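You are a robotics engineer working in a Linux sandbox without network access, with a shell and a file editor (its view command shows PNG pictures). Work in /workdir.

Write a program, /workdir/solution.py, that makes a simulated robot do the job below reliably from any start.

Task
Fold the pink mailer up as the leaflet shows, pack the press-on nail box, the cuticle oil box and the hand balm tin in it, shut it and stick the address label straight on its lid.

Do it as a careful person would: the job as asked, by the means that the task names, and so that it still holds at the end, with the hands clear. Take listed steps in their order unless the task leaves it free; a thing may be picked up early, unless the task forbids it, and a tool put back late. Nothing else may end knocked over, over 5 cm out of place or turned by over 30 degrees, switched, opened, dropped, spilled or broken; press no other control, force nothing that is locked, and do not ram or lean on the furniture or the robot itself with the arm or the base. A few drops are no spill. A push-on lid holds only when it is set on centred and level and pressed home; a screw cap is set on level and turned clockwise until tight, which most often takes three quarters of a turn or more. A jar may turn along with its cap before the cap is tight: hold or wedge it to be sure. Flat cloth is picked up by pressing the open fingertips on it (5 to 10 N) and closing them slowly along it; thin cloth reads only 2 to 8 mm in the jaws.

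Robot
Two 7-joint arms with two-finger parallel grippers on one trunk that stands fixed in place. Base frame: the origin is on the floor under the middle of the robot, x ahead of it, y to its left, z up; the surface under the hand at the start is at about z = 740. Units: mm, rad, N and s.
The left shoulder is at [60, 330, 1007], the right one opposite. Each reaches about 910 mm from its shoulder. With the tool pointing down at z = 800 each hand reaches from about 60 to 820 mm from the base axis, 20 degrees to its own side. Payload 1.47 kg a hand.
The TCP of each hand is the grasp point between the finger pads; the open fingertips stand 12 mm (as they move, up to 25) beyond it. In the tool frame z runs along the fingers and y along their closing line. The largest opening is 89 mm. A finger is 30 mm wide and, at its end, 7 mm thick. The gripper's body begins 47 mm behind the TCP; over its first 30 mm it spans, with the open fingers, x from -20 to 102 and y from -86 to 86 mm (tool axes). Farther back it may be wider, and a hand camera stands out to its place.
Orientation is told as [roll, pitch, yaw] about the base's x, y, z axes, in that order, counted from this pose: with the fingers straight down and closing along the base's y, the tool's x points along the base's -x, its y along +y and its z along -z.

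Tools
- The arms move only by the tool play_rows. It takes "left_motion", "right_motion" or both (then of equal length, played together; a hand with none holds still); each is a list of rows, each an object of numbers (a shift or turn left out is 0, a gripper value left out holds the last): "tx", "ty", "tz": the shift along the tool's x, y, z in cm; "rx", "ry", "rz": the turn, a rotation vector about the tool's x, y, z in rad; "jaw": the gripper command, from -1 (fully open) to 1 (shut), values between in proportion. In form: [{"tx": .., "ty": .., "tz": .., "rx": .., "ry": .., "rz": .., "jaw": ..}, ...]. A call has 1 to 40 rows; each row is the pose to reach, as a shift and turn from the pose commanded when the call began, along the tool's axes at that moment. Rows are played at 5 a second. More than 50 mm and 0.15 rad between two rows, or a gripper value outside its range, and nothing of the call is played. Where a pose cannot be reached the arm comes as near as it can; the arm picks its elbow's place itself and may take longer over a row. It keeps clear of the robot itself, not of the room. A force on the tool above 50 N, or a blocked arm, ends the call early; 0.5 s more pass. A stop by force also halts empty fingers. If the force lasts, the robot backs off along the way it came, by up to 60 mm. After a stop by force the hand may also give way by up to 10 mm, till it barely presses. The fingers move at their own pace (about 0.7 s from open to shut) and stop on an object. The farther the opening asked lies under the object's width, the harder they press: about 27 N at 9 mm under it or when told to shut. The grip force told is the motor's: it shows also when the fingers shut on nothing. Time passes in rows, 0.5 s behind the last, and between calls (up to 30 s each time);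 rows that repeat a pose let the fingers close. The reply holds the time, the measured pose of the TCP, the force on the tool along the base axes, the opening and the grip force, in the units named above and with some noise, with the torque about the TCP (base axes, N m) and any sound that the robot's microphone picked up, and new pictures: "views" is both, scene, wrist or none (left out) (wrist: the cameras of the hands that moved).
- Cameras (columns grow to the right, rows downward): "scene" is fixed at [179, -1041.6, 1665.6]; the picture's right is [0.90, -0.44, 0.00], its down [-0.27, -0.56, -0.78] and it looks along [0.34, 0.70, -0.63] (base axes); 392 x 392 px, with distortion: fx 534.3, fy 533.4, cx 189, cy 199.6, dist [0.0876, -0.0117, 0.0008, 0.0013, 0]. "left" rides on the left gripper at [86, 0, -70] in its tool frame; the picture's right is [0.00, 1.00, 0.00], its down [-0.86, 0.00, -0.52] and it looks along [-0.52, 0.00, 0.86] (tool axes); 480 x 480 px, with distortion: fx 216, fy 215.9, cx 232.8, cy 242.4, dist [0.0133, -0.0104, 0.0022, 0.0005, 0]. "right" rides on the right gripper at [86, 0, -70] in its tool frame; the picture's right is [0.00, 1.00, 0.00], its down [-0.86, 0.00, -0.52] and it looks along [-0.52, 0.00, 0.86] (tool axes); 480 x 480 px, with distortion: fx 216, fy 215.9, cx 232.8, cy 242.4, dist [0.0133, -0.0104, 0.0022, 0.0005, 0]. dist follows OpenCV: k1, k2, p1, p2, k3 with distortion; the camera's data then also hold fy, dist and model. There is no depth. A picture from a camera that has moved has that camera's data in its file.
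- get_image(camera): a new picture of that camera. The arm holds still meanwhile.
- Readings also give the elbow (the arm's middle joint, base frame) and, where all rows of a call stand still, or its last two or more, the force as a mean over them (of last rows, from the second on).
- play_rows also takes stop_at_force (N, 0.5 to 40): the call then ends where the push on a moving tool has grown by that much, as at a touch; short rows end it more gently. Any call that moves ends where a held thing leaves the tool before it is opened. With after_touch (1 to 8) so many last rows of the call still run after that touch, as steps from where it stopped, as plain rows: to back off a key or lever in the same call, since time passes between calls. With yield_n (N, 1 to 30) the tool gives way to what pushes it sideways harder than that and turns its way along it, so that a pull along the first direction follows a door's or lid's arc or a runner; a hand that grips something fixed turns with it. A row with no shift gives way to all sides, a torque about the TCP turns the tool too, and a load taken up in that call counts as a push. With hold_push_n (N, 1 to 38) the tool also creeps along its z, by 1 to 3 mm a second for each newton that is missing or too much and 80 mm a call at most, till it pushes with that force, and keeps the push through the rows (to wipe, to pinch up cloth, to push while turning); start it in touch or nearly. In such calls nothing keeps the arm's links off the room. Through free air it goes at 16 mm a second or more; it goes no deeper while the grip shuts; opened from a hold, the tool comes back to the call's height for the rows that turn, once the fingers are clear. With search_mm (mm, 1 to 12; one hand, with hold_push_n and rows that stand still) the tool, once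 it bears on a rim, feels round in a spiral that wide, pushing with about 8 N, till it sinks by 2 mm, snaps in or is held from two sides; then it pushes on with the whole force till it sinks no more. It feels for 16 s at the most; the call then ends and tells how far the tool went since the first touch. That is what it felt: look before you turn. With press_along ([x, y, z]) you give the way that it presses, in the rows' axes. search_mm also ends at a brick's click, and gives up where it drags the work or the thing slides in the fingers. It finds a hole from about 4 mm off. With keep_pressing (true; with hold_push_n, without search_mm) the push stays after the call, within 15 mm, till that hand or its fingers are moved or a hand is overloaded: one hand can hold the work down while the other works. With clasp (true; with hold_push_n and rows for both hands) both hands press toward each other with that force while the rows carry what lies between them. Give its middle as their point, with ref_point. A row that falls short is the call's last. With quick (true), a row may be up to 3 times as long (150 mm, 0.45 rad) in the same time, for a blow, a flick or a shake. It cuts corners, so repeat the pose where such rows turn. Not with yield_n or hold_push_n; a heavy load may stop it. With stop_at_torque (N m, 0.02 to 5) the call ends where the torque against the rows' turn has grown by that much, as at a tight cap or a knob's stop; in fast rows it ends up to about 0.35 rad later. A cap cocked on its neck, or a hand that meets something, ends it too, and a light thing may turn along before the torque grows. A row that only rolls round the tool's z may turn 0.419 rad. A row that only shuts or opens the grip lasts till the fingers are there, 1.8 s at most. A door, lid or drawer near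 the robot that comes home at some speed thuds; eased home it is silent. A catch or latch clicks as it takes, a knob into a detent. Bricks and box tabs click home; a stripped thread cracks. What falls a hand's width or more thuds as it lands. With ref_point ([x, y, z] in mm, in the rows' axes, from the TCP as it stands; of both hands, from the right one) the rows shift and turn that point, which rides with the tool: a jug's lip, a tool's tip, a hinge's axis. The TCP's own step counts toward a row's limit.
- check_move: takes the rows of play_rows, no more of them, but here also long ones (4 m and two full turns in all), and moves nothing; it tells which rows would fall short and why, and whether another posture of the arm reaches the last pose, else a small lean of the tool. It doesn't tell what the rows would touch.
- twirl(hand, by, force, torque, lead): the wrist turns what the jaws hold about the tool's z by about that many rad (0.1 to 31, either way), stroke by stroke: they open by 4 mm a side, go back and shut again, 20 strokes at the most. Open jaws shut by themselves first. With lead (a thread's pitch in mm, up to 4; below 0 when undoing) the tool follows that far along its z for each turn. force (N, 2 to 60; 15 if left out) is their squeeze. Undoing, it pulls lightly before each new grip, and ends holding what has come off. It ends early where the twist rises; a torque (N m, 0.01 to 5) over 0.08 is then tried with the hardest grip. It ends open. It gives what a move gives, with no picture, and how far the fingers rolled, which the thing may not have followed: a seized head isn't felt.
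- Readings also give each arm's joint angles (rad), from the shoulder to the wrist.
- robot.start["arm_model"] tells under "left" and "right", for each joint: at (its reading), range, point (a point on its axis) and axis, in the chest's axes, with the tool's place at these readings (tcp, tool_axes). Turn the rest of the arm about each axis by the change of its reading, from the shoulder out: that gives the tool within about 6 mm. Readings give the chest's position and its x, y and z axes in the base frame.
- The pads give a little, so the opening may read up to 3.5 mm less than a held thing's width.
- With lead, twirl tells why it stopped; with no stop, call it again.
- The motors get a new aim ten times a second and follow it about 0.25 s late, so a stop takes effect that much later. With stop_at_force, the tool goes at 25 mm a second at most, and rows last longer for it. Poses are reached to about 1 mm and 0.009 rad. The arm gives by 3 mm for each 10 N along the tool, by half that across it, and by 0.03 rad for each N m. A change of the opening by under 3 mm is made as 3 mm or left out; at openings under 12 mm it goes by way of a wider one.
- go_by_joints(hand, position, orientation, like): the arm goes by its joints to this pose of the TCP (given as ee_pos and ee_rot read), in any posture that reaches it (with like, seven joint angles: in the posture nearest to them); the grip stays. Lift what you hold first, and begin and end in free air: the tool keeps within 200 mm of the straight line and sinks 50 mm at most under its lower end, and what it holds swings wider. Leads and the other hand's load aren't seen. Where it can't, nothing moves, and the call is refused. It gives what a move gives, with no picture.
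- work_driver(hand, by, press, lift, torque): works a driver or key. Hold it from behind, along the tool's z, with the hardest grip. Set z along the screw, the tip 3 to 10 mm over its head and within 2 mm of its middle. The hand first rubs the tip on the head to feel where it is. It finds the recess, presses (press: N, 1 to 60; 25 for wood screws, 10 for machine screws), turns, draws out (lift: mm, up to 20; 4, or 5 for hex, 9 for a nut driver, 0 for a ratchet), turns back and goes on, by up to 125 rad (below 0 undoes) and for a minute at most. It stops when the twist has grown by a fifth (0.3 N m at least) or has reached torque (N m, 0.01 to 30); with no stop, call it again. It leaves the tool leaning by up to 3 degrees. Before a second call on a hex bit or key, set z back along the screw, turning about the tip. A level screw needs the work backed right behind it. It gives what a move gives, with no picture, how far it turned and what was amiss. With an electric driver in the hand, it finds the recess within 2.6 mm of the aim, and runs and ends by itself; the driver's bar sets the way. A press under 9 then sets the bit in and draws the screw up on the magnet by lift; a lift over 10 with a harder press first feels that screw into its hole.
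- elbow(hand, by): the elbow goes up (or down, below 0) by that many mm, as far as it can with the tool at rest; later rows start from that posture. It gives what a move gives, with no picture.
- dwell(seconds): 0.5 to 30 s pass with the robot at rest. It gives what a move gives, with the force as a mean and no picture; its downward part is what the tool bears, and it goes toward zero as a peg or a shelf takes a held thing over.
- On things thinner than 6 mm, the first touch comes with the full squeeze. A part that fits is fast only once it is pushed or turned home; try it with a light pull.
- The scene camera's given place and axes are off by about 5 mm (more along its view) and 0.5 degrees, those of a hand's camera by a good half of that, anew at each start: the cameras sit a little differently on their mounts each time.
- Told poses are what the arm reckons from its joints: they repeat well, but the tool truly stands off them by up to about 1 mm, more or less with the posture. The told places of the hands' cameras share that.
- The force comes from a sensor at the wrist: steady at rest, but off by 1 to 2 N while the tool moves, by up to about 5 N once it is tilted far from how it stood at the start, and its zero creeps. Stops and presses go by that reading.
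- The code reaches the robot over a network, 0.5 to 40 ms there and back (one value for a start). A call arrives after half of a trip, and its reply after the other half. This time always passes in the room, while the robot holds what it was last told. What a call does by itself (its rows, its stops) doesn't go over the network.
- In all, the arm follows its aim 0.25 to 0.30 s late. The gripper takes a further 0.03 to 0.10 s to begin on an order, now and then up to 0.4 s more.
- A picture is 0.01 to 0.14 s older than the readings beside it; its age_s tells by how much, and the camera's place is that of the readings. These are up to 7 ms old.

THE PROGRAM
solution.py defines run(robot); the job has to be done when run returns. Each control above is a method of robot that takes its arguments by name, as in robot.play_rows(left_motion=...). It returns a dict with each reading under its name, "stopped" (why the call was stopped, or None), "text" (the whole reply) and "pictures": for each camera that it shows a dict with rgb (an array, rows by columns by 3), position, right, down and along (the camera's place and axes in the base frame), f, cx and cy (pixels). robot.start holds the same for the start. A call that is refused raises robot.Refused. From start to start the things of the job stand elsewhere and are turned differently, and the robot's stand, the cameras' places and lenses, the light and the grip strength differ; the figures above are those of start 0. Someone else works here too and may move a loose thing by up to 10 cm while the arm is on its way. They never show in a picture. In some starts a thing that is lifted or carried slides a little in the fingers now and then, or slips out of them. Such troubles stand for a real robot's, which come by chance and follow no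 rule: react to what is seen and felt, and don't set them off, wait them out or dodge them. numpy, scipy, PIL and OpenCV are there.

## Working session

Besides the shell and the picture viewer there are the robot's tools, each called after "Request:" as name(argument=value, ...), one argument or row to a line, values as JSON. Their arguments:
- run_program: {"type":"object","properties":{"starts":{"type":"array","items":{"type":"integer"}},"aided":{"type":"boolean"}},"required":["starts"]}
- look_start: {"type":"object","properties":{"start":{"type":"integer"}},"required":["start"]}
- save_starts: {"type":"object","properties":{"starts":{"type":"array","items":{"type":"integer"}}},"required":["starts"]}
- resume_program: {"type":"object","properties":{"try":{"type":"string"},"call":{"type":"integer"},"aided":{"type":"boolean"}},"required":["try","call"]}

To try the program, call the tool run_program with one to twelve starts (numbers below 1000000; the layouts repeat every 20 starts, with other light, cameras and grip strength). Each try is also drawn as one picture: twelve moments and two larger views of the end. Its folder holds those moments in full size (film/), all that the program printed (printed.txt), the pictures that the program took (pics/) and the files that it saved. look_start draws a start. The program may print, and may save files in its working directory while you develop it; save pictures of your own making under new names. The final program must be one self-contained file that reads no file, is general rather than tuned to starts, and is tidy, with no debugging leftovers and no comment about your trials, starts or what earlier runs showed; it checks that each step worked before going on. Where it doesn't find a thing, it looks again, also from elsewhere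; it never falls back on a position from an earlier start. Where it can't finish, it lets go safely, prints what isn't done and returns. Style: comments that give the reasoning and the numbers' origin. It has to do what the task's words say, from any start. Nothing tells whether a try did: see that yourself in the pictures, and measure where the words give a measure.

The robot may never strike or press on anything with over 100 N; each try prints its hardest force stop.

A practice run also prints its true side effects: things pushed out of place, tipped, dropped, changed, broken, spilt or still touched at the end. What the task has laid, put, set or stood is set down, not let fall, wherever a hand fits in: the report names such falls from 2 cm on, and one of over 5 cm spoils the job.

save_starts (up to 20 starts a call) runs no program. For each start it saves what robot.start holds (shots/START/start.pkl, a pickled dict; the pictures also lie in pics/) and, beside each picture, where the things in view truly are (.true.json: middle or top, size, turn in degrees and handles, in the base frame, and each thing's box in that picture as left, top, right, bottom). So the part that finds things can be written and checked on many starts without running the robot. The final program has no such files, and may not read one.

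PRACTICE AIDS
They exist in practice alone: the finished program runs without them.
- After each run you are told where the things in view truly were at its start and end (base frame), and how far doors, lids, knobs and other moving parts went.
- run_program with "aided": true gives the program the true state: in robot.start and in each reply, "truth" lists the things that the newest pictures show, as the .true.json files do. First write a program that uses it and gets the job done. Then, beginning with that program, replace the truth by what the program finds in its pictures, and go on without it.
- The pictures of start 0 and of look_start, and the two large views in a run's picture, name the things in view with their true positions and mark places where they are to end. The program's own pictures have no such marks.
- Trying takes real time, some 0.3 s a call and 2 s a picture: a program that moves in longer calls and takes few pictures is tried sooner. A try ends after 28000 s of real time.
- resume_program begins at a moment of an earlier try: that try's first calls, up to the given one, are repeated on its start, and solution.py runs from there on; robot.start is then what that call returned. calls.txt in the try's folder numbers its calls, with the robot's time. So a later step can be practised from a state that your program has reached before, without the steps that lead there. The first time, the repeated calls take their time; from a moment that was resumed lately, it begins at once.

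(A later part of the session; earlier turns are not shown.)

```bash
cd /workdir && ls && wc -l src/* && cat mk.py && cat src/a_base.py
```

```text
cam.py
crop.py
dev.py
dv.py
edges.json
edges.py
geo.py
kin.py
lg.sh
lib0.py
m_exp.py
m_exp_full.py
m_fw.py
m_label_exp.py
m_survey.py
mk.py
mont.py
ov.py
pics
pr.sh
runs
shots
side2d.py
solution.py
src
start0
truth.py
v
x_cal.py
zoom.py
  243 src/a_base.py
  211 src/b_vision.py
   93 src/c_models.py
  119 src/d_bench.py
  290 src/e_fold.py
  104 src/f_pack.py
  128 src/g_shut.py
   98 src/h_label.py
   25 src/y_main.py
   62 src/z_dev.py
 1373 total
import sys,glob,pickle
# mk.py [final] | [last=N] [try step]
a=sys.argv[1:]
parts=sorted(glob.glob('/workdir/src/[a-y]_*.py')); s=''.join(open(f).read() for f in parts)
if a[:1]!=['final']:
    d=open('/workdir/src/z_dev.py').read()
    for x in [x for x in a if x.startswith('last=')]: d=d.replace('LAST = None','LAST = '+x[5:]); a.remove(x)
    if a:
        run=sorted(glob.glob('/workdir/runs/%s*'%a[0]))[-1]; st=pickle.load(open(run+'/states.pkl','rb'))[int(a[1])]
        d=d.replace('#RESUME','RESUME = %r'%st); print(run,'call',pickle.loads(st)[1])
    s+=d
open('/workdir/solution.py','w').write(s); compile(s,'s','exec')
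import re
from typing import NamedTuple, Optional

import cv2
import numpy as np
from scipy.spatial.transform import Rotation

X, Y, Z = np.eye(3)
LEFT, RIGHT = -1, 1                      # a side is also the sign of u on that side of the mailer
NAME = {LEFT: "left", RIGHT: "right"}


class Trouble(Exception):
    """A step did not work and there is no way left to mend it."""


class Slipped(Trouble):
    """What was being carried has left the fingers."""

    def __init__(self):
        super().__init__("the thing in the hand slipped out")


# ---------------------------------------------------------------- geometry

def vec(*parts):
    return np.array(parts, float)


def unit(v):
    return np.asarray(v, float) / np.linalg.norm(v)


def cos_sin(deg):
    return np.cos(np.radians(deg)), np.sin(np.radians(deg))


def rot(axis, deg):
    return cv2.Rodrigues(unit(axis) * np.radians(deg))[0]


def rotvec(R):
    return Rotation.from_matrix(R).as_rotvec()


def aim(along, camera_side):
    """Tool axes with the fingers pointing `along` and the camera towards `camera_side`."""
    z = unit(along)
    x = unit(camera_side - z * (z @ camera_side))
    return np.c_[x, np.cross(z, x), z]


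DOWN = aim(-Z, -X)                       # the orientation that the robot calls [0, 0, 0]
OPEN = 89.0


def upright(side, yaw):
    """Fingers down, with the camera towards the robot (0), the other hand (90) or outwards (270)."""
    return rot(Z, -side * yaw) @ DOWN


def tip_length(gap):
    """How far the fingertips stand beyond the TCP: they swing on 58.8 mm links, 25 at the most."""
    return 25.0 - 58.8 + np.sqrt(58.8 ** 2 - (gap / 2 - 8) ** 2)


class Pose(NamedTuple):
    """A pose of the TCP and the opening to ask for (None leaves the fingers alone)."""
    p: np.ndarray
    R: np.ndarray
    gap: Optional[float] = None

    def shifted(self, by):
        return self._replace(p=self.p + by)

    def raised(self, mm):
        return self.shifted(Z * mm)

    def backed(self, mm):
        return self.shifted(-self.R[:, 2] * mm)

    def opened(self, gap):
        return self._replace(gap=gap)

    def turned(self, axis, point, deg):
        R = rot(axis, deg)
        return Pose(point + R @ (self.p - point), R @ self.R, self.gap)


def tips_at(point, R, gap):
    """The pose that puts the middle between the fingertips at `point`."""
    return Pose(np.asarray(point, float) - R[:, 2] * tip_length(gap), R, gap)


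class Frame:
    """A level frame: origin and turn about the vertical. Calling it maps a pose to the base."""

    def __init__(self, origin, yaw):
        self.origin, self.yaw, self.R = np.asarray(origin, float), float(yaw), rot(Z, yaw)

    def __call__(self, pose):
        return Pose(self.origin + self.R @ pose.p, self.R @ pose.R, pose.gap)

    def local(self, pose):
        return Pose(self.R.T @ (pose.p - self.origin), self.R.T @ pose.R, pose.gap)

    def point(self, *uvw):
        return self.origin + self.R @ vec(*uvw)

    def way(self, *uvw):
        return self.R @ vec(*uvw)


def between(keys, steps):
    """The rows of `keys` with `steps` equal steps from each to the next, without the first."""
    keys = np.array(keys, float)
    return [a + (b - a) * (i + 1) / steps for a, b in zip(keys, keys[1:]) for i in range(steps)]


# ---------------------------------------------------------------- the arms

class Arms:
    """Both arms, driven by absolute poses. Paths and goals are dicts keyed by side."""

    ROW_MM, ROW_RAD = 48.0, 0.145        # just inside what play_rows allows between two rows

    def __init__(self, robot):
        self.robot, self.reply, self.heard, self.carrying = robot, robot.start, "", False
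        self.at = {side: self.measured(side) for side in NAME}

    def reading(self, side, what):
        return np.array(self.reply[f"{NAME[side]}_{what}"], float)

    def measured(self, side):
        R = Rotation.from_euler("xyz", self.reading(side, "ee_rot")).as_matrix() @ DOWN
        return Pose(self.reading(side, "ee_pos"), R)

    def gap(self, side):
        return float(self.reading(side, "grip_width"))

    def take(self, reply):
        self.reply = reply
        self.heard += " ".join(line for line in reply["text"].split("\n") if "heard" in line)

    def rows(self, side, poses):
        start, rows = self.at[side], []
        for pose in poses:
            numbers = np.r_[start.R.T @ (pose.p - start.p) / 10, rotvec(start.R.T @ pose.R)]
            rows.append(dict(zip(("tx", "ty", "tz", "rx", "ry", "rz"), map(float, numbers))))
            if pose.gap is not None:
                rows[-1]["jaw"] = float(np.clip(1 - 2 * pose.gap / OPEN, -1, 1))
        return rows

    def subdivided(self, paths, mm, rad):
        out = {side: [self.at[side]] for side in paths}
        for goals in zip(*paths.values()):
            legs = [(out[side], out[side][-1], goal, rotvec(out[side][-1].R.T @ goal.R))
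                    for side, goal in zip(paths, goals)]
            n = max(max(np.linalg.norm(b.p - a.p) / mm, np.linalg.norm(turn) / rad, 1)
                    for _, a, b, turn in legs)
            n = int(np.ceil(n))
            for path, a, b, turn in legs:
                path += [Pose(a.p + (b.p - a.p) * t, a.R @ cv2.Rodrigues(turn * t)[0], b.gap)
                         for t in np.arange(1, n + 1) / n]
        return {side: path[1:] for side, path in out.items()}

    def play(self, paths, step=ROW_MM, **options):
        """Follow the paths. Returns True if a touch (stop_at_force) ended them early."""
        paths = self.subdivided(paths, step, self.ROW_RAD)
        while paths:
            part = {side: path[:40] for side, path in paths.items()}
            motions = {f"{NAME[side]}_motion": self.rows(side, path) for side, path in part.items()}
            self.take(self.robot.play_rows(**motions, **options))
            stopped, text = self.reply["stopped"], self.reply["text"]
            short = [float(mm) for mm in re.findall(r"short by ([\d.]+) mm", text)]
            for side, path in part.items():
                lost = stopped or short or "hold_push_n" in options
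                self.at[side] = self.measured(side) if lost else path[-1].opened(None)
            for side in NAME:
                # A hand that gave way or crept has a new aim; once it is free, that is where it is.
                free = np.linalg.norm(self.reading(side, "force")) < 3
                if free and np.linalg.norm(self.measured(side).p - self.at[side].p) > 2.5:
                    self.at[side] = self.measured(side)
            done = 40
            if stopped and "held thing left" in stopped and self.carrying:
                raise Slipped()
            elif stopped and "held thing left" in stopped:
                # Card that springs off a finger also counts as a thing leaving the hand.
                done = int(re.search(r"stopped in row (\d+)", text).group(1)) - 1
            elif stopped and "stop_at_force" in options:
                return True
            elif stopped:
                raise Trouble(f"a move was stopped: {stopped}")
            paths = {side: path[done:] for side, path in paths.items() if path[done:]}
            paths = paths and self.subdivided(paths, self.ROW_MM, self.ROW_RAD)
        return False

    def move(self, side, *poses, **options):
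        return self.play({side: poses}, **options)

    def grip(self, side, gap, rows=5):
        """Work the fingers in place and tell the opening at which they end."""
        self.move(side, *[self.at[side].opened(gap)] * rows)
        return self.gap(side)

    @staticmethod
    def lean_and_yaw(R, near):
        """Split an orientation into a lean from the vertical and the yaw nearest to `near`."""
        axis = np.cross(-Z, R[:, 2])
        lean = axis / max(np.linalg.norm(axis), 1e-9) * np.arctan2(np.linalg.norm(axis), -R[2, 2])
        level = cv2.Rodrigues(-lean)[0] @ R @ DOWN.T
        return lean, near + (np.degrees(np.arctan2(level[1, 0], level[0, 0])) - near + 180) % 360 - 180

    def fly(self, goals):
        """Go straight through free air, turning the way round that keeps the wrist off its stop.
        The last joint is at its middle with the camera pointing away from the shoulder, which over
        the table is a yaw of about 150 degrees for the left hand and -150 for the right."""
        ends = {}
        for side, goal in goals.items():
            wrist = np.degrees(self.reading(side, "joint angles")[6])
            ends[side] = (self.at[side], *self.lean_and_yaw(self.at[side].R, -side * (150 + wrist)),
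                          goal, *self.lean_and_yaw(goal.R, -side * 150))
        n = max(max(np.linalg.norm(b.p - a.p) / 45, 1,
                    np.hypot(np.linalg.norm(lean1 - lean0), np.radians(yaw1 - yaw0)) / 0.135)
                for a, lean0, yaw0, b, lean1, yaw1 in ends.values())
        n = int(np.ceil(n))
        self.play({side: [Pose(a.p + (b.p - a.p) * t,
                               cv2.Rodrigues(lean0 + (lean1 - lean0) * t)[0]
                               @ rot(Z, yaw0 + (yaw1 - yaw0) * t) @ DOWN, b.gap)
                          for t in np.arange(1, n + 1) / n]
                   for side, (a, lean0, yaw0, b, lean1, yaw1) in ends.items()})

    def press(self, side, newtons, keep=False):
        """Creep straight down until the hand pushes with that force."""
        along = [float(c) for c in self.at[side].R.T @ -Z]
        self.take(self.robot.play_rows(**{f"{NAME[side]}_motion": [{}] * 6}, hold_push_n=newtons,
                                       press_along=along, keep_pressing=keep))
        self.at[side] = self.measured(side)

    def ease(self, side):
        """Give way until the load is gone: the arm yields 0.3 mm/N along the tool, half that across."""
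        R = self.at[side].R
        self.move(side, self.at[side].shifted(R @ (R.T @ self.reading(side, "force") * (0.15, 0.15, 0.3))))
```

```bash
cd /workdir && cat src/b_vision.py src/c_models.py
```

```text
# ---------------------------------------------------------------- seeing
# Everything is found the same way. A model, a dict of numbers that `shape` turns into flat faces
# (corners counter-clockwise as seen from outside),
# is laid over the hand cameras' pictures: first coarsely by its colour, then to a fraction of a
# pixel by its outline against the wooden table.

class Colour(NamedTuple):
    """A range of hue in degrees with the least saturation; no hue at all stands for white."""
    low: Optional[float] = None
    high: Optional[float] = None
    saturation: float = 0.0


WOOD, WHITE = Colour(18, 37, 0.3), Colour()
PINK, PURPLE = Colour(-18, 17, 0.16), Colour(-110, -35, 0.22)
YELLOW, TEAL = Colour(36, 60, 0.52), Colour(135, 200, 0.2)


class View:
    """One picture of a hand camera. `mount` is that camera's shift (mm) and turn (degrees) from
    its told place, in its own axes; all views of one camera share the array."""

    def __init__(self, picture, mount):
        self.camera, self.mount = picture, mount
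        self.position = np.asarray(picture["position"], float)
        self.axes = np.array([picture["right"], picture["down"], picture["along"]], float)
        self.rgb = cv2.GaussianBlur(np.asarray(picture["rgb"], np.float32), (0, 0), 0.7)
        self.rgb[int(picture["cy"] + 0.69 * picture["f"]):] = 1     # the gripper's own white body
        r, g, b = self.rgb.transpose(2, 0, 1)
        self.chroma = r - (g + b) / 2 + 0.866j * (g - b)
        self.hue = np.degrees(np.angle(self.chroma))
        self.value = self.rgb.max(2)
        self.saturation = 1 - self.rgb.min(2) / np.maximum(self.value, 1)

    def mask(self, colour):
        if colour.low is None:
            return (self.saturation < 0.24) & (self.value > 0.62 * np.percentile(self.value, 99.5))
        return (((self.hue - colour.low) % 360 < colour.high - colour.low)
                & (self.saturation > colour.saturation) & (self.value > 50))

    def votes(self, colour):
        """1 on the colour, -1 on the table, 0 on whatever may hide either."""
        return np.where(self.mask(colour), 1.0, -1.0 * self.mask(WOOD))

    def contrast(self, colour, region):
        """A picture that is low on the thing and high beside it. For a coloured thing it is the
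        part of each pixel's colour across the thing's own hue: zero on the thing, on its grey cut
        edges and under glare, whatever the light."""
        if colour.low is None:
            return -self.rgb[..., 2]
        own = np.angle(self.chroma[region].sum())
        return (self.chroma * np.exp(-1j * own)).imag * np.sign(np.sin(np.radians(28) - own))

    def project(self, points):
        q = (points - self.position) @ self.axes.T
        q = q @ cv2.Rodrigues(np.radians(self.mount[3:]))[0].T + self.mount[:3]
        x, y = (q[:, :2] / np.maximum(q[:, 2:], 15)).T
        k1, k2, p1, p2, k3 = self.camera["dist"]
        r2 = np.minimum(x * x + y * y, 2.5)              # the lens formula holds only in the picture
        radial = 1 + r2 * (k1 + r2 * (k2 + r2 * k3))
        xc, yc = np.clip(x, -1.3, 1.3), np.clip(y, -1.3, 1.3)
        xd = x * radial + 2 * p1 * xc * yc + p2 * (r2 + 2 * xc * xc)
        yd = y * radial + 2 * p2 * xc * yc + p1 * (r2 + 2 * yc * yc)
        f = self.camera["f"]
        return np.c_[f * xd + self.camera["cx"], self.camera.get("fy", f) * yd + self.camera["cy"]]

    def on_plane(self, image, centre, height, half, cell):
        """`image` as it lies on a level plane: rows along x, columns along y, 0 where unseen."""
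        steps = np.arange(-half, half + 1) * cell
        x, y = np.meshgrid(centre[0] + steps, centre[1] + steps, indexing="ij")
        points = np.c_[x.ravel(), y.ravel(), np.full(x.size, height)]
        return sample(image, self.project(points).reshape(*x.shape, 2))

    def sees(self, face):
        return np.cross(face, np.roll(face, -1, 0)).sum(0) @ (self.position - face[0]) > 0

    def silhouette(self, faces):
        mask = np.zeros(self.value.shape, np.uint8)
        for face in filter(self.sees, faces):
            cv2.fillPoly(mask, [np.round(self.project(face) * 16).astype(np.int32)], 1, shift=4)
        return mask


def sample(image, pixels):
    pixels = pixels.astype(np.float32)
    return cv2.remap(image.astype(np.float32), pixels[..., 0], pixels[..., 1], cv2.INTER_LINEAR)


def search(views, shape, model, colour, height, span, yaws, cell=3.0):
    """Slide and turn the model over the plane at `height`. Returns the best model and its score:
    1 if the colour fills its silhouette and there is none around it."""
    centre, best = (model["x"], model["y"]), (-1.0, model)
    corners = np.vstack(shape(model))
    own = int((np.hypot(*(corners[:, :2] - centre).T).max() + 25) / cell)
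    half = own + int(span / cell)
    votes = np.array([view.on_plane(view.votes(colour), centre, height, half, cell) for view in views])
    seen = votes.sum(0) / np.maximum(np.abs(votes).sum(0), len(views) ** 0.5)
    eye = views[0].position
    for yaw in yaws:
        inside = np.zeros((2 * own + 1, 2 * own + 1), np.uint8)
        for face in shape({**model, "yaw": yaw}):
            flat = eye + (face - eye) * ((height - eye[2]) / np.minimum(face[:, 2:] - eye[2], -20))
            cv2.fillPoly(inside, [np.round((flat[:, :2] - centre) / cell + own)[:, ::-1].astype(np.int32)], 1)
        ring = cv2.dilate(inside, np.ones((9, 9), np.uint8)) - inside
        weights = (inside / inside.sum() - ring / ring.sum()).astype(np.float32) / 2
        _, score, _, (j, i) = cv2.minMaxLoc(cv2.matchTemplate(seen, weights, cv2.TM_CCORR))
        if score > best[0]:
            best = score, {**model, "yaw": yaw, "x": centre[0] + (i + own - half) * cell,
                           "y": centre[1] + (j + own - half) * cell}
    return best[1], best[0]


def edge_points(faces, spacing):
    """Points along all edges, as a matrix that makes them from the corners, and one for the edges."""
    rows, first = [], 0
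    for face in faces:
        for i, length in enumerate(np.linalg.norm(np.roll(face, -1, 0) - face, axis=1)):
            n = int(length / spacing + 0.7)
            rows += [(first + i, first + (i + 1) % len(face), (k + 0.5) / n) for k in range(n)]
        first += len(face)
    a, b, t = np.array(rows).T
    start, end = np.eye(first)[a.astype(int)], np.eye(first)[b.astype(int)]
    return start + (end - start) * t[:, None], end - start


def find_outline(view, faces, mix, edges, colour, reach):
    """Look up to `reach` pixels to both sides of the model's outline for the true one. Returns which
    edge points have a match, the outward normals and the matches in the picture."""
    corners = np.vstack(faces)
    points = mix @ corners
    pixels = view.project(points)
    along = view.project(points + 0.01 * edges @ corners) - pixels
    normals = along[:, ::-1] * (1, -1) / np.maximum(np.linalg.norm(along, axis=1), 1e-9)[:, None]
    silhouette, own = view.silhouette(faces), view.mask(colour)
    cover = sample(silhouette, pixels[:, None] + vec(-1.8, 1.8)[:, None] * normals[:, None])
    normals *= np.where(cover[:, :1] > cover[:, 1:], 1, -1)
    in_sight = mix @ np.repeat([view.sees(face) for face in faces], [len(face) for face in faces]) > 0.5
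    in_sight &= (pixels.min(1) > reach + 5) & (pixels.max(1) < len(own) - reach - 5)
    chosen = np.flatnonzero(in_sight & (np.abs(cover[:, 0] - cover[:, 1]) > 0.8))
    if not len(chosen) or not (own & (silhouette > 0)).any():
        return chosen[:0], normals[:0], pixels[:0]
    steps = np.arange(-reach - 6, reach + 6.1, 0.5)
    lines = pixels[chosen, None] + steps[:, None] * normals[chosen, None]
    level = sample(view.contrast(colour, own & (silhouette > 0)), lines)
    inner = sample(own, lines) > 0.5
    outer = sample(~own if colour.low is None else view.mask(WOOD) & ~own, lines) > 0.5

    def beside(a, by):
        return a[:, 12 + by:len(steps) - 12 + by]

    # An edge has the thing within 6 pixels on one side and the table on the other. The fingers and
    # the other hand are neither, so what they hide drops out.
    rise = (beside(level, 2) - beside(level, -2)) * (beside(outer, 5) & beside(outer, 8)
                                                     & (beside(inner, -5) | beside(inner, -11)))
    peak = rise.argmax(1)
    near = np.take_along_axis(np.gradient(level, axis=1), peak[:, None] + np.arange(8, 17), 1)
    near = np.maximum(near - 0.25 * near.max(1, keepdims=True), 0) + 1e-9
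    offset = steps[peak + 12] + near @ np.arange(-4, 5) / near.sum(1) / 2
    found = rise.max(1) > 3
    chosen = chosen[found]
    return chosen, normals[chosen], pixels[chosen] + offset[found, None] * normals[chosen]


def fit(views, shape, model, free, colour, mounts=(), spacing=6.0, reaches=(10, 6, 3, 2, 2)):
    """Fit the numbers named in `free` (name: how far off it may be), and the given camera mounts,
    to the outline. Returns the model and the length of outline, in mm a view, that agrees with it."""
    names = list(free)
    spread = np.r_[list(free.values()), [2, 2, 4, 0.3, 0.3, 0.3] * len(mounts)]
    prior = np.r_[[model[name] for name in names], np.zeros(6 * len(mounts))]
    x = np.concatenate([prior[:len(names)], *mounts])

    def applied(x):
        for mount, values in zip(mounts, x[len(names):].reshape(-1, 6)):
            mount[:] = values
        return {**model, **dict(zip(names, x))}

    def misses(x):
        corners = np.vstack(shape(applied(x)))
        return np.concatenate([((view.project(mix[chosen] @ corners) - pixels) * normals).sum(1)
                               for view, (chosen, normals, pixels) in zip(views, matches)])

    mix, edges = edge_points(shape(model), spacing)
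    for reach in reaches:
        faces = shape(applied(x))
        matches = [find_outline(view, faces, mix, edges, colour, reach) for view in views]
        miss = misses(x)
        slopes = np.array([(misses(x + 0.01 * row) - miss) / 0.01 for row in np.eye(len(x))]).T
        step = np.zeros(len(x))
        for scale in np.linspace(reach, 0.2 * reach + 0.2, 6):
            # Neighbouring points share their errors, so each counts as if 2 pixels uncertain.
            weights = 0.25 / (1 + ((miss + slopes @ step) / scale) ** 2)
            step = -np.linalg.solve(slopes.T * weights @ slopes + np.diag(spread ** -2.0),
                                    slopes.T @ (weights * miss) + (x - prior) / spread ** 2)
        x = x + step
    agreeing = (np.abs(misses(x)) < 1.0).sum()
    return applied(x), agreeing * spacing / len(views)


def likeness(views, faces, colour):
    """How well a silhouette and the patch of that colour under it agree: 1 at best. Walls in deep
    shade take on the table's colour, so only wood in the light counts against it."""
    both = either = 0
    for view in views:
        silhouette, own, wood = view.silhouette(faces) > 0, view.mask(colour), view.mask(WOOD)
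        _, patches = cv2.connectedComponents(own.astype(np.uint8))
        own = np.isin(patches, patches[silhouette & own])
        lit = wood & (view.value > 0.75 * np.median(np.append(view.value[wood], 0)))
        both, either = both + (own & silhouette).sum(), either + (own | silhouette & lit).sum()
    return both / max(either, 1)


# ---------------------------------------------------------------- the things
# The mailer's frame: origin on the table under the middle of its floor, u to the right, v towards
# the lid, w up. Sizes are those of the flat blank; creases turn about the middle of the card.

CARD = 2.6
MID = CARD / 2
WALL_V, BACK_V, LID_V = 59.0, 118.0, 232.0       # creases: front and back wall, lid, tuck flap
EAR_U, WING_U = 94.8, 87.5                       # creases of the ears and of the lid's wings
OUTER_U, TOP_U, INNER_U = 98.2, 157.4, 164.0     # the three creases of a double side wall
FRONT, BACK = -1, 1                              # the sign of v at that end

EAR = [(EAR_U, 61.2), (147, 61.2), (150, 64), (150, 100.3), (124.5, 113.9), (EAR_U, 116.3)]
WING = [(WING_U, 120), (100, 124), (114, 134), (126.3, 149), (137, 168), (137, 208.7), (WING_U, 226)]
FLAP = [(82.6, LID_V), (82.6, 268), (77, 278.5), (66, 285.5)]
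INNER = [(INNER_U, 56.2), (221.3, 53.7), (221.3, 41), (224, 39), (224, 21), (221.3, 19)]
FLAT = {"front": 0.0, "back": 0.0, "lid": 0.0, "flap": 0.0,
        **{(part, side): 0.0 for part in ("front ear", "back ear", "outer", "top", "inner", "wing")
           for side in NAME}}


def frame_of(model):
    return Frame((model["x"], model["y"], model["z"]), model["yaw"])


def mailer_shape(model):
    """Both faces of every panel, for a model with the mailer's place and its creases' angles. The
    cut edges are left out: they show the brown flutes and pass for the table."""
    faces = []

    def panel(parent, axis, through, deg, outline):
        R, point = rot(axis, deg), vec(*through, MID)
        placed = parent[0] @ R, parent[0] @ (point - R @ point) + parent[1]
        turn = int(np.sign(cv2.contourArea(np.float32(outline), oriented=True)))
        for w, corners in ((0, outline[::-turn]), (CARD, outline[::turn])):
            faces.append(np.c_[corners, np.full(len(corners), w)] @ placed[0].T + placed[1])
        return placed

    def strip(u0, u1, v0, v1):
        return np.array([(u0, v0), (u1, v0), (u1, v1), (u0, v1)], float)

    frame = frame_of(model)
    floor = panel((frame.R, frame.origin), Z, (0, 0), 0, strip(-OUTER_U, OUTER_U, -WALL_V, WALL_V))
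    front = panel(floor, -X, (0, -WALL_V), model["front"], strip(-EAR_U, EAR_U, -BACK_V, -WALL_V))
    back = panel(floor, X, (0, WALL_V), model["back"], strip(-EAR_U, EAR_U, WALL_V, BACK_V))
    lid = panel(back, X, (0, BACK_V), model["lid"], strip(-WING_U, WING_U, BACK_V, LID_V))
    panel(lid, X, (0, LID_V), model["flap"], np.r_[FLAP, FLAP[::-1] * vec(-1, 1)])
    for s in NAME:
        up, mirror = -s * Y, vec(s, 1)
        outer = panel(floor, up, (s * OUTER_U, 0), model["outer", s], strip(OUTER_U, TOP_U, -60.3, 60.3) * mirror)
        top = panel(outer, up, (s * TOP_U, 0), model["top", s], strip(TOP_U, INNER_U, -56.2, 56.2) * mirror)
        panel(top, up, (s * INNER_U, 0), model["inner", s], np.r_[INNER, INNER[::-1] * vec(1, -1)] * mirror)
        panel(front, up, (s * EAR_U, 0), model["front ear", s], EAR * vec(s, -1))
        panel(back, up, (s * EAR_U, 0), model["back ear", s], EAR * mirror)
        panel(lid, up, (s * WING_U, 0), model["wing", s], WING * mirror)
    return faces


class Block(NamedTuple):
    """A thing that is an upright prism of one colour; its long side is its u axis."""
    name: str
    colour: Colour
    length: float
    width: float
    height: float
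    round: bool = False

    def outline(self):
        if self.round:
            return np.c_[cos_sin(np.arange(0, 360, 18))] * self.width / 2
        return vec((1, 1), (-1, 1), (-1, -1), (1, -1)) * (self.length / 2, self.width / 2)

    def shape(self, model):
        frame = frame_of(model)
        foot = self.outline() @ frame.R[:, :2].T + frame.origin
        top = foot + Z * self.height
        sides = [vec(foot[i - 1], foot[i], top[i], top[i - 1]) for i in range(len(foot))]
        return [top] + (sides if self.height else [])

    def border(self, model):
        """Points all round its top."""
        top = self.shape(model)[0]
        return edge_points([top], 5)[0] @ top


NAILS = Block("press-on nail box", PURPLE, 85, 52, 17)
OIL = Block("cuticle oil box", YELLOW, 80, 26, 20)
TIN = Block("hand balm tin", TEAL, 50, 50, 18, round=True)
GOODS = NAILS, OIL, TIN
LABEL = Block("address label", WHITE, 96, 64, 0)
FEEDER = Block("label feeder", None, 120, 118, 75)
FEEDER_BEHIND = 51.0                             # from the label's middle to the feeder's
```

```bash
cd /workdir && cat src/d_bench.py src/y_main.py src/z_dev.py
```

```text
# ---------------------------------------------------------------- the bench

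class Bench:
    """What is known of the table and the things on it, and the looking that keeps it up to date."""

    def __init__(self, robot):
        self.robot, self.arms = robot, Arms(robot)
        self.mounts = {side: np.zeros(6) for side in NAME}
        # Until the blank has been seen: the middle of the room that both hands reach.
        self.mailer = {**FLAT, "x": 520.0, "y": 0.0, "z": 740.0, "yaw": -90.0}
        self.edge, self.things, self.holder = None, {}, None

    @property
    def box(self):
        return frame_of(self.mailer)

    def look(self, *sides):
        return [View(self.robot.get_image(camera=NAME[side])["pictures"][NAME[side]], self.mounts[side])
                for side in sides]

    def survey(self):
        """Find the blank, the table's edge and the other things, and calibrate both cameras.
        Seen with the wrist turned four ways and from two heights, the blank's known outline tells
        each camera's error from the blank's own place and from the height of the table."""
        def coarsely(views):
            model, score = search(views, mailer_shape, self.mailer, PINK, self.mailer["z"], 320,
                                  range(-150, -29, 4), cell=4)
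            self.mailer = model if score > 0.6 else self.mailer

        coarsely([View(self.robot.start["pictures"][NAME[side]], self.mounts[side]) for side in NAME])
        for extra in (0, 50, 100):
            views, x, y = [], min(self.mailer["x"], 520), np.clip(self.mailer["y"], -120, 120)
            for yaw, height in ((35, 250), (110, 170), (190, 250), (270, 140)):
                z = self.mailer["z"] + height + extra
                self.arms.fly({s: Pose(vec(x, y - s * 175, z), upright(s, yaw), 0) for s in NAME})
                views += self.look(LEFT, RIGHT)
            coarsely(views)
            model, agreeing = fit(views, mailer_shape, self.mailer, dict(x=10, y=10, z=3, yaw=5), PINK,
                                  list(self.mounts.values()))
            if agreeing > 600:
                self.mailer, self.edge = model, table_edge(views, model)
                for block, u in ((LABEL, 320), *((good, -280) for good in GOODS)):
                    x, y, z = self.box.point(u, 50, FEEDER.height * (block is LABEL))
                    self.things[block] = dict(x=x, y=y, z=z, yaw=-90.0)
                    self.find(block, views, 300)
                return
        raise Trouble("the flat mailer was not found")

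    def find(self, block, views, span):
        """Look for a thing up to `span` from where it was last seen, and tell if it is there."""
        model = self.things[block]
        yaws = [0] if block.round else range(-180, 0, 10)
        model, score = search(views, block.shape, model, block.colour, model["z"] + block.height, span, yaws)
        model, agreeing = fit(views, block.shape, model, dict(x=10, y=10, yaw=10), block.colour, spacing=4)
        found = score > 0.42 and agreeing > 0.6 * block.length
        if found:
            self.things[block] = model
        return found

    def see_mailer(self, sides, angles=None):
        """Measure the mailer's place and the named creases (name: how far off it may be)."""
        views, free = self.look(*sides), {"x": 5, "y": 5, "yaw": 3, **(angles or {})}
        for attempt in range(3):
            model, agreeing = fit(views, mailer_shape, self.mailer, free, PINK)
            if min(likeness(view, mailer_shape(model)) for view in views) > 0.85 and agreeing > 150:
                self.mailer = model
                return views
            # It isn't where it was left: search around, and then once more with new pictures.
            views = self.look(*sides) if attempt else views
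            yaws = self.mailer["yaw"] + np.arange(-44, 45, 4)
            self.mailer, _ = search(views[:1], mailer_shape, self.mailer, PINK, self.mailer["z"], 130, yaws)
        raise Trouble("the mailer does not look as it should")

    def hover(self, side, yaw, gap=0):
        """Wait beside and above the mailer, where the camera can swing clear of its lid and of the
        other hand and has the mailer in view."""
        place = self.box.point(side * 235, -20, 200)
        _, now = self.arms.lean_and_yaw(self.arms.at[side].R, -side * 150)
        if abs(-side * now - yaw) > 90:
            self.arms.fly({side: Pose(place, upright(side, np.clip(-side * now, 35, 280)), gap)})
        self.arms.fly({side: Pose(place, upright(side, yaw), gap)})

    def roomiest(self, tall, low, xs, wish):
        """Where to put the mailer, square to the robot, so that the rectangles (u0, u1, v0, v1) of
        `tall` keep off the feeder and those of `low` off everything. A nudge does the goods no
        harm, so they count less; with room to spare, the place nearest to `wish` wins."""
        x, y = (a.ravel() for a in np.meshgrid(xs, np.arange(-220, 221, 5.0)))
        cost = 0.003 * ((x - wish[0]) ** 2 + (y - wish[1]) ** 2)
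        label = frame_of(self.things[LABEL])
        feeder = dict(zip("xyz", label.point(0, FEEDER_BEHIND, -FEEDER.height)), yaw=label.yaw)
        for block, model in {**self.things, FEEDER: feeder}.items():
            points = block.border(model)
            u, v = y[:, None] - points[:, 1], points[:, 0] - x[:, None]
            depth = np.max([np.min([u - u0, u1 - u, v - v0, v1 - v], 0).max(1)
                            for u0, u1, v0, v1 in (low if block in GOODS else tall + low)], 0)
            cost += (0.1 if block in GOODS else 1.0) * np.maximum(depth + 15, 0) ** 2
        return Frame((x[cost.argmin()], y[cost.argmin()], self.mailer["z"]), -90)

    def slide(self, side, goal):
        """Slide the mailer to `goal` with the hand that grips it, 1 mm up so that it doesn't bind."""
        pose = goal(self.box.local(self.arms.at[side]))
        self.arms.move(side, self.arms.at[side].raised(1), pose.raised(1), pose, step=20)
        self.mailer.update(x=goal.origin[0], y=goal.origin[1], yaw=goal.yaw)


def table_edge(views, blank):
    """The x of the table's front edge: where the dark floor turns to bright wood, before the blank."""
    centre, half, cell, found = (blank["x"] - 170, blank["y"]), 100, 2.0, []
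    for view in views:
        wood = view.on_plane(view.mask(WOOD) * view.value, centre, blank["z"], half, cell)
        value = view.on_plane(view.value, centre, blank["z"], half, cell)
        rise = np.median((wood[3:] - value[:-3]) * (value[:-3] > 0), axis=1)
        if rise.max() > 20:
            found.append(centre[0] + (rise.argmax() + 1.5 - half) * cell)
    if not found:
        raise Trouble("the table's edge was not found")
    return float(np.median(found))


# ---------------------------------------------------------------- the job

STEPS = [("find the things", Bench.survey),
         ("raise the front wall", raise_front_wall),
         ("raise the back wall", crease_back_wall),
         ("fold the right ears in", fold_right_ears),
         ("fold the left ears in", fold_left_ears),
         ("roll the left side wall", roll_left_side),
         ("roll the right side wall", roll_right_side),
         ("pack the goods", pack_goods),
         ("fold the lid's flaps", crease_lid),
         ("shut the lid", shut_lid),
         ("stick the label on", stick_label)]


def run(robot):
    bench = Bench(robot)
    for number, (_, step) in enumerate(STEPS):
        try:
            step(bench)
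        except (Trouble, robot.Refused) as trouble:
            print(f"Stopped: {trouble}. Not done: {', '.join(name for name, _ in STEPS[number:])}.")
            break


# ---- development only
import pickle, time, traceback
np.set_printoptions(precision=1, suppress=True, linewidth=170)
def log(*a):
    DEV.f.write(' '.join(map(str, a)) + '\n'); DEV.f.flush()
def short_angles(truth):
    return ' '.join('%s=%.0f' % (''.join(w[0] for w in t['name'].split()[2:]).upper(), t['now']) for n, t in sorted(truth.items()) if 'now' in t and abs(t['now']) > 1.5)
class Logged:
    def __init__(s, r):
        s.r = r; s.start = r.start; s.Refused = r.Refused; s.n = 0; s.pics = 0; s.truth = {t['name']: t for t in r.start.get('truth', [])}; s.fresh = {}; s.f = open('log.txt', 'w')
    def __getattr__(s, name):
        def call(**kw):
            out = getattr(s.r, name)(**kw); s.n += 1
            s.fresh = {t['name']: t for t in out.get('truth', [])}; s.truth.update(s.fresh)
            notes = [l[:230] for l in out['text'].split('\n') if not l.startswith(('time', 'left_', 'right_', 'chest', 'left joints allow', 'right joints allow', 'stops so far', 'taken'))]
            where = '/'.join('%s:%d' % (f.name, f.lineno) for f in traceback.extract_stack()[:-1] if f.filename == traceback.extract_stack()[-1].filename and f.name not in ('run', 'play', 'move', 'call', 'w', '<listcomp>'))
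            if name == 'get_image':
                s.pics += 1; s.f.write('#%d picture %s\n' % (s.n, kw['camera'])); return out
            s.f.write('#%d %s t=%s %s %s %s %s\n' % (s.n, where, out.get('time'), name.replace('play_rows', ''), ''.join('%s%d' % (k[0], len(v)) for k, v in kw.items() if k.endswith('motion')), ' '.join('%s=%s' % (k, v) for k, v in kw.items() if not k.endswith('motion') and k != 'press_along'), ('!! ' + ' | '.join(notes)) if notes else ''))
            if 'left_ee_pos' in out:
                s.f.write('     ' + ''.join(' %s %s F%s w%.1f q%s' % (h[0], np.array(out[h + '_ee_pos']).round().astype(int), np.array(out[h + '_force']).round().astype(int), out[h + '_grip_width'], np.degrees(out[h + '_joint angles']).round().astype(int)) for h in ('left', 'right')) + '\n')
            m = s.fresh.get('pink mailer')
            if s.fresh: s.f.write('      T %s %s\n' % (m and '(%d %d %d %d %d)' % (*m['centre'], m['yaw'], m['tilt']), short_angles(s.fresh)))
            s.f.flush()
            return out
        return call
_fit = fit
def fit(views, shape, model, free, colour, *a, **k):
    m, ag = _fit(views, shape, model, free, colour, *a, **k)
    name = 'pink mailer' if shape is mailer_shape else getattr(getattr(shape, '__self__', None), 'name', 'address label'); t = DEV.truth.get(name)
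    err = t and np.array([m['x'] - t['centre'][0], m['y'] - t['centre'][1], (m['yaw'] - t['yaw'] + 90) % 180 - 90])
    log('FIT', name, 'agree %.0f' % ag, 'like', [round(float(likeness(v, shape(m))), 2) for v in views] if shape is mailer_shape else '', ' '.join('%s=%.1f' % (k if isinstance(k, str) else k[0] + '%+d' % k[1], m[k]) for k in free), 'ERR', err, short_angles(DEV.truth) if shape is mailer_shape else '')
    DEV.fits.append((DEV.n, name, m, [(v.position, v.mount.copy()) for v in views])) if hasattr(DEV, 'fits') else None
    return m, ag
_room = Bench.roomiest
def w(self, *a):
    F = _room(self, *a); log('ROOM', F.origin); return F
Bench.roomiest = w
RESUME = None
#RESUME
def run(robot):
    global DEV
    DEV = Logged(robot); DEV.__dict__['fits'] = []; bench = Bench(DEV); first = 0; states = {}
    if RESUME:
        first, DEV.n, st, at = pickle.loads(RESUME); bench.__dict__.update(st)
        bench.things = {b: st['things'][b.name] for b in GOODS + (LABEL,) if b.name in st['things']}
        bench.arms.at = {s: Pose(*at[s]) for s in NAME}
    try:
        for number, (name, step) in list(enumerate(STEPS + [('end', lambda b: None)]))[first:LAST]:
            st = {k: v for k, v in bench.__dict__.items() if k not in ('robot', 'arms')}; st['things'] = {b.name: m for b, m in bench.things.items()}
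            states[number] = pickle.dumps((number, DEV.n, st, {s: tuple(p) for s, p in bench.arms.at.items()})); pickle.dump(states, open('states.pkl', 'wb'))
            log('==== STEP', number, name, 'call', DEV.n)
            step(bench)
            if number == 0: log('MOUNTS', bench.mounts, 'edge', bench.edge)
        print('DONE')
    except (Trouble, robot.Refused) as e:
        print('TROUBLE in', number, name, 'call', DEV.n, e); log('TROUBLE', e); bench.look(LEFT, RIGHT)
    finally:
        pickle.dump(DEV.fits, open('fits.pkl', 'wb'))
LAST = None
```

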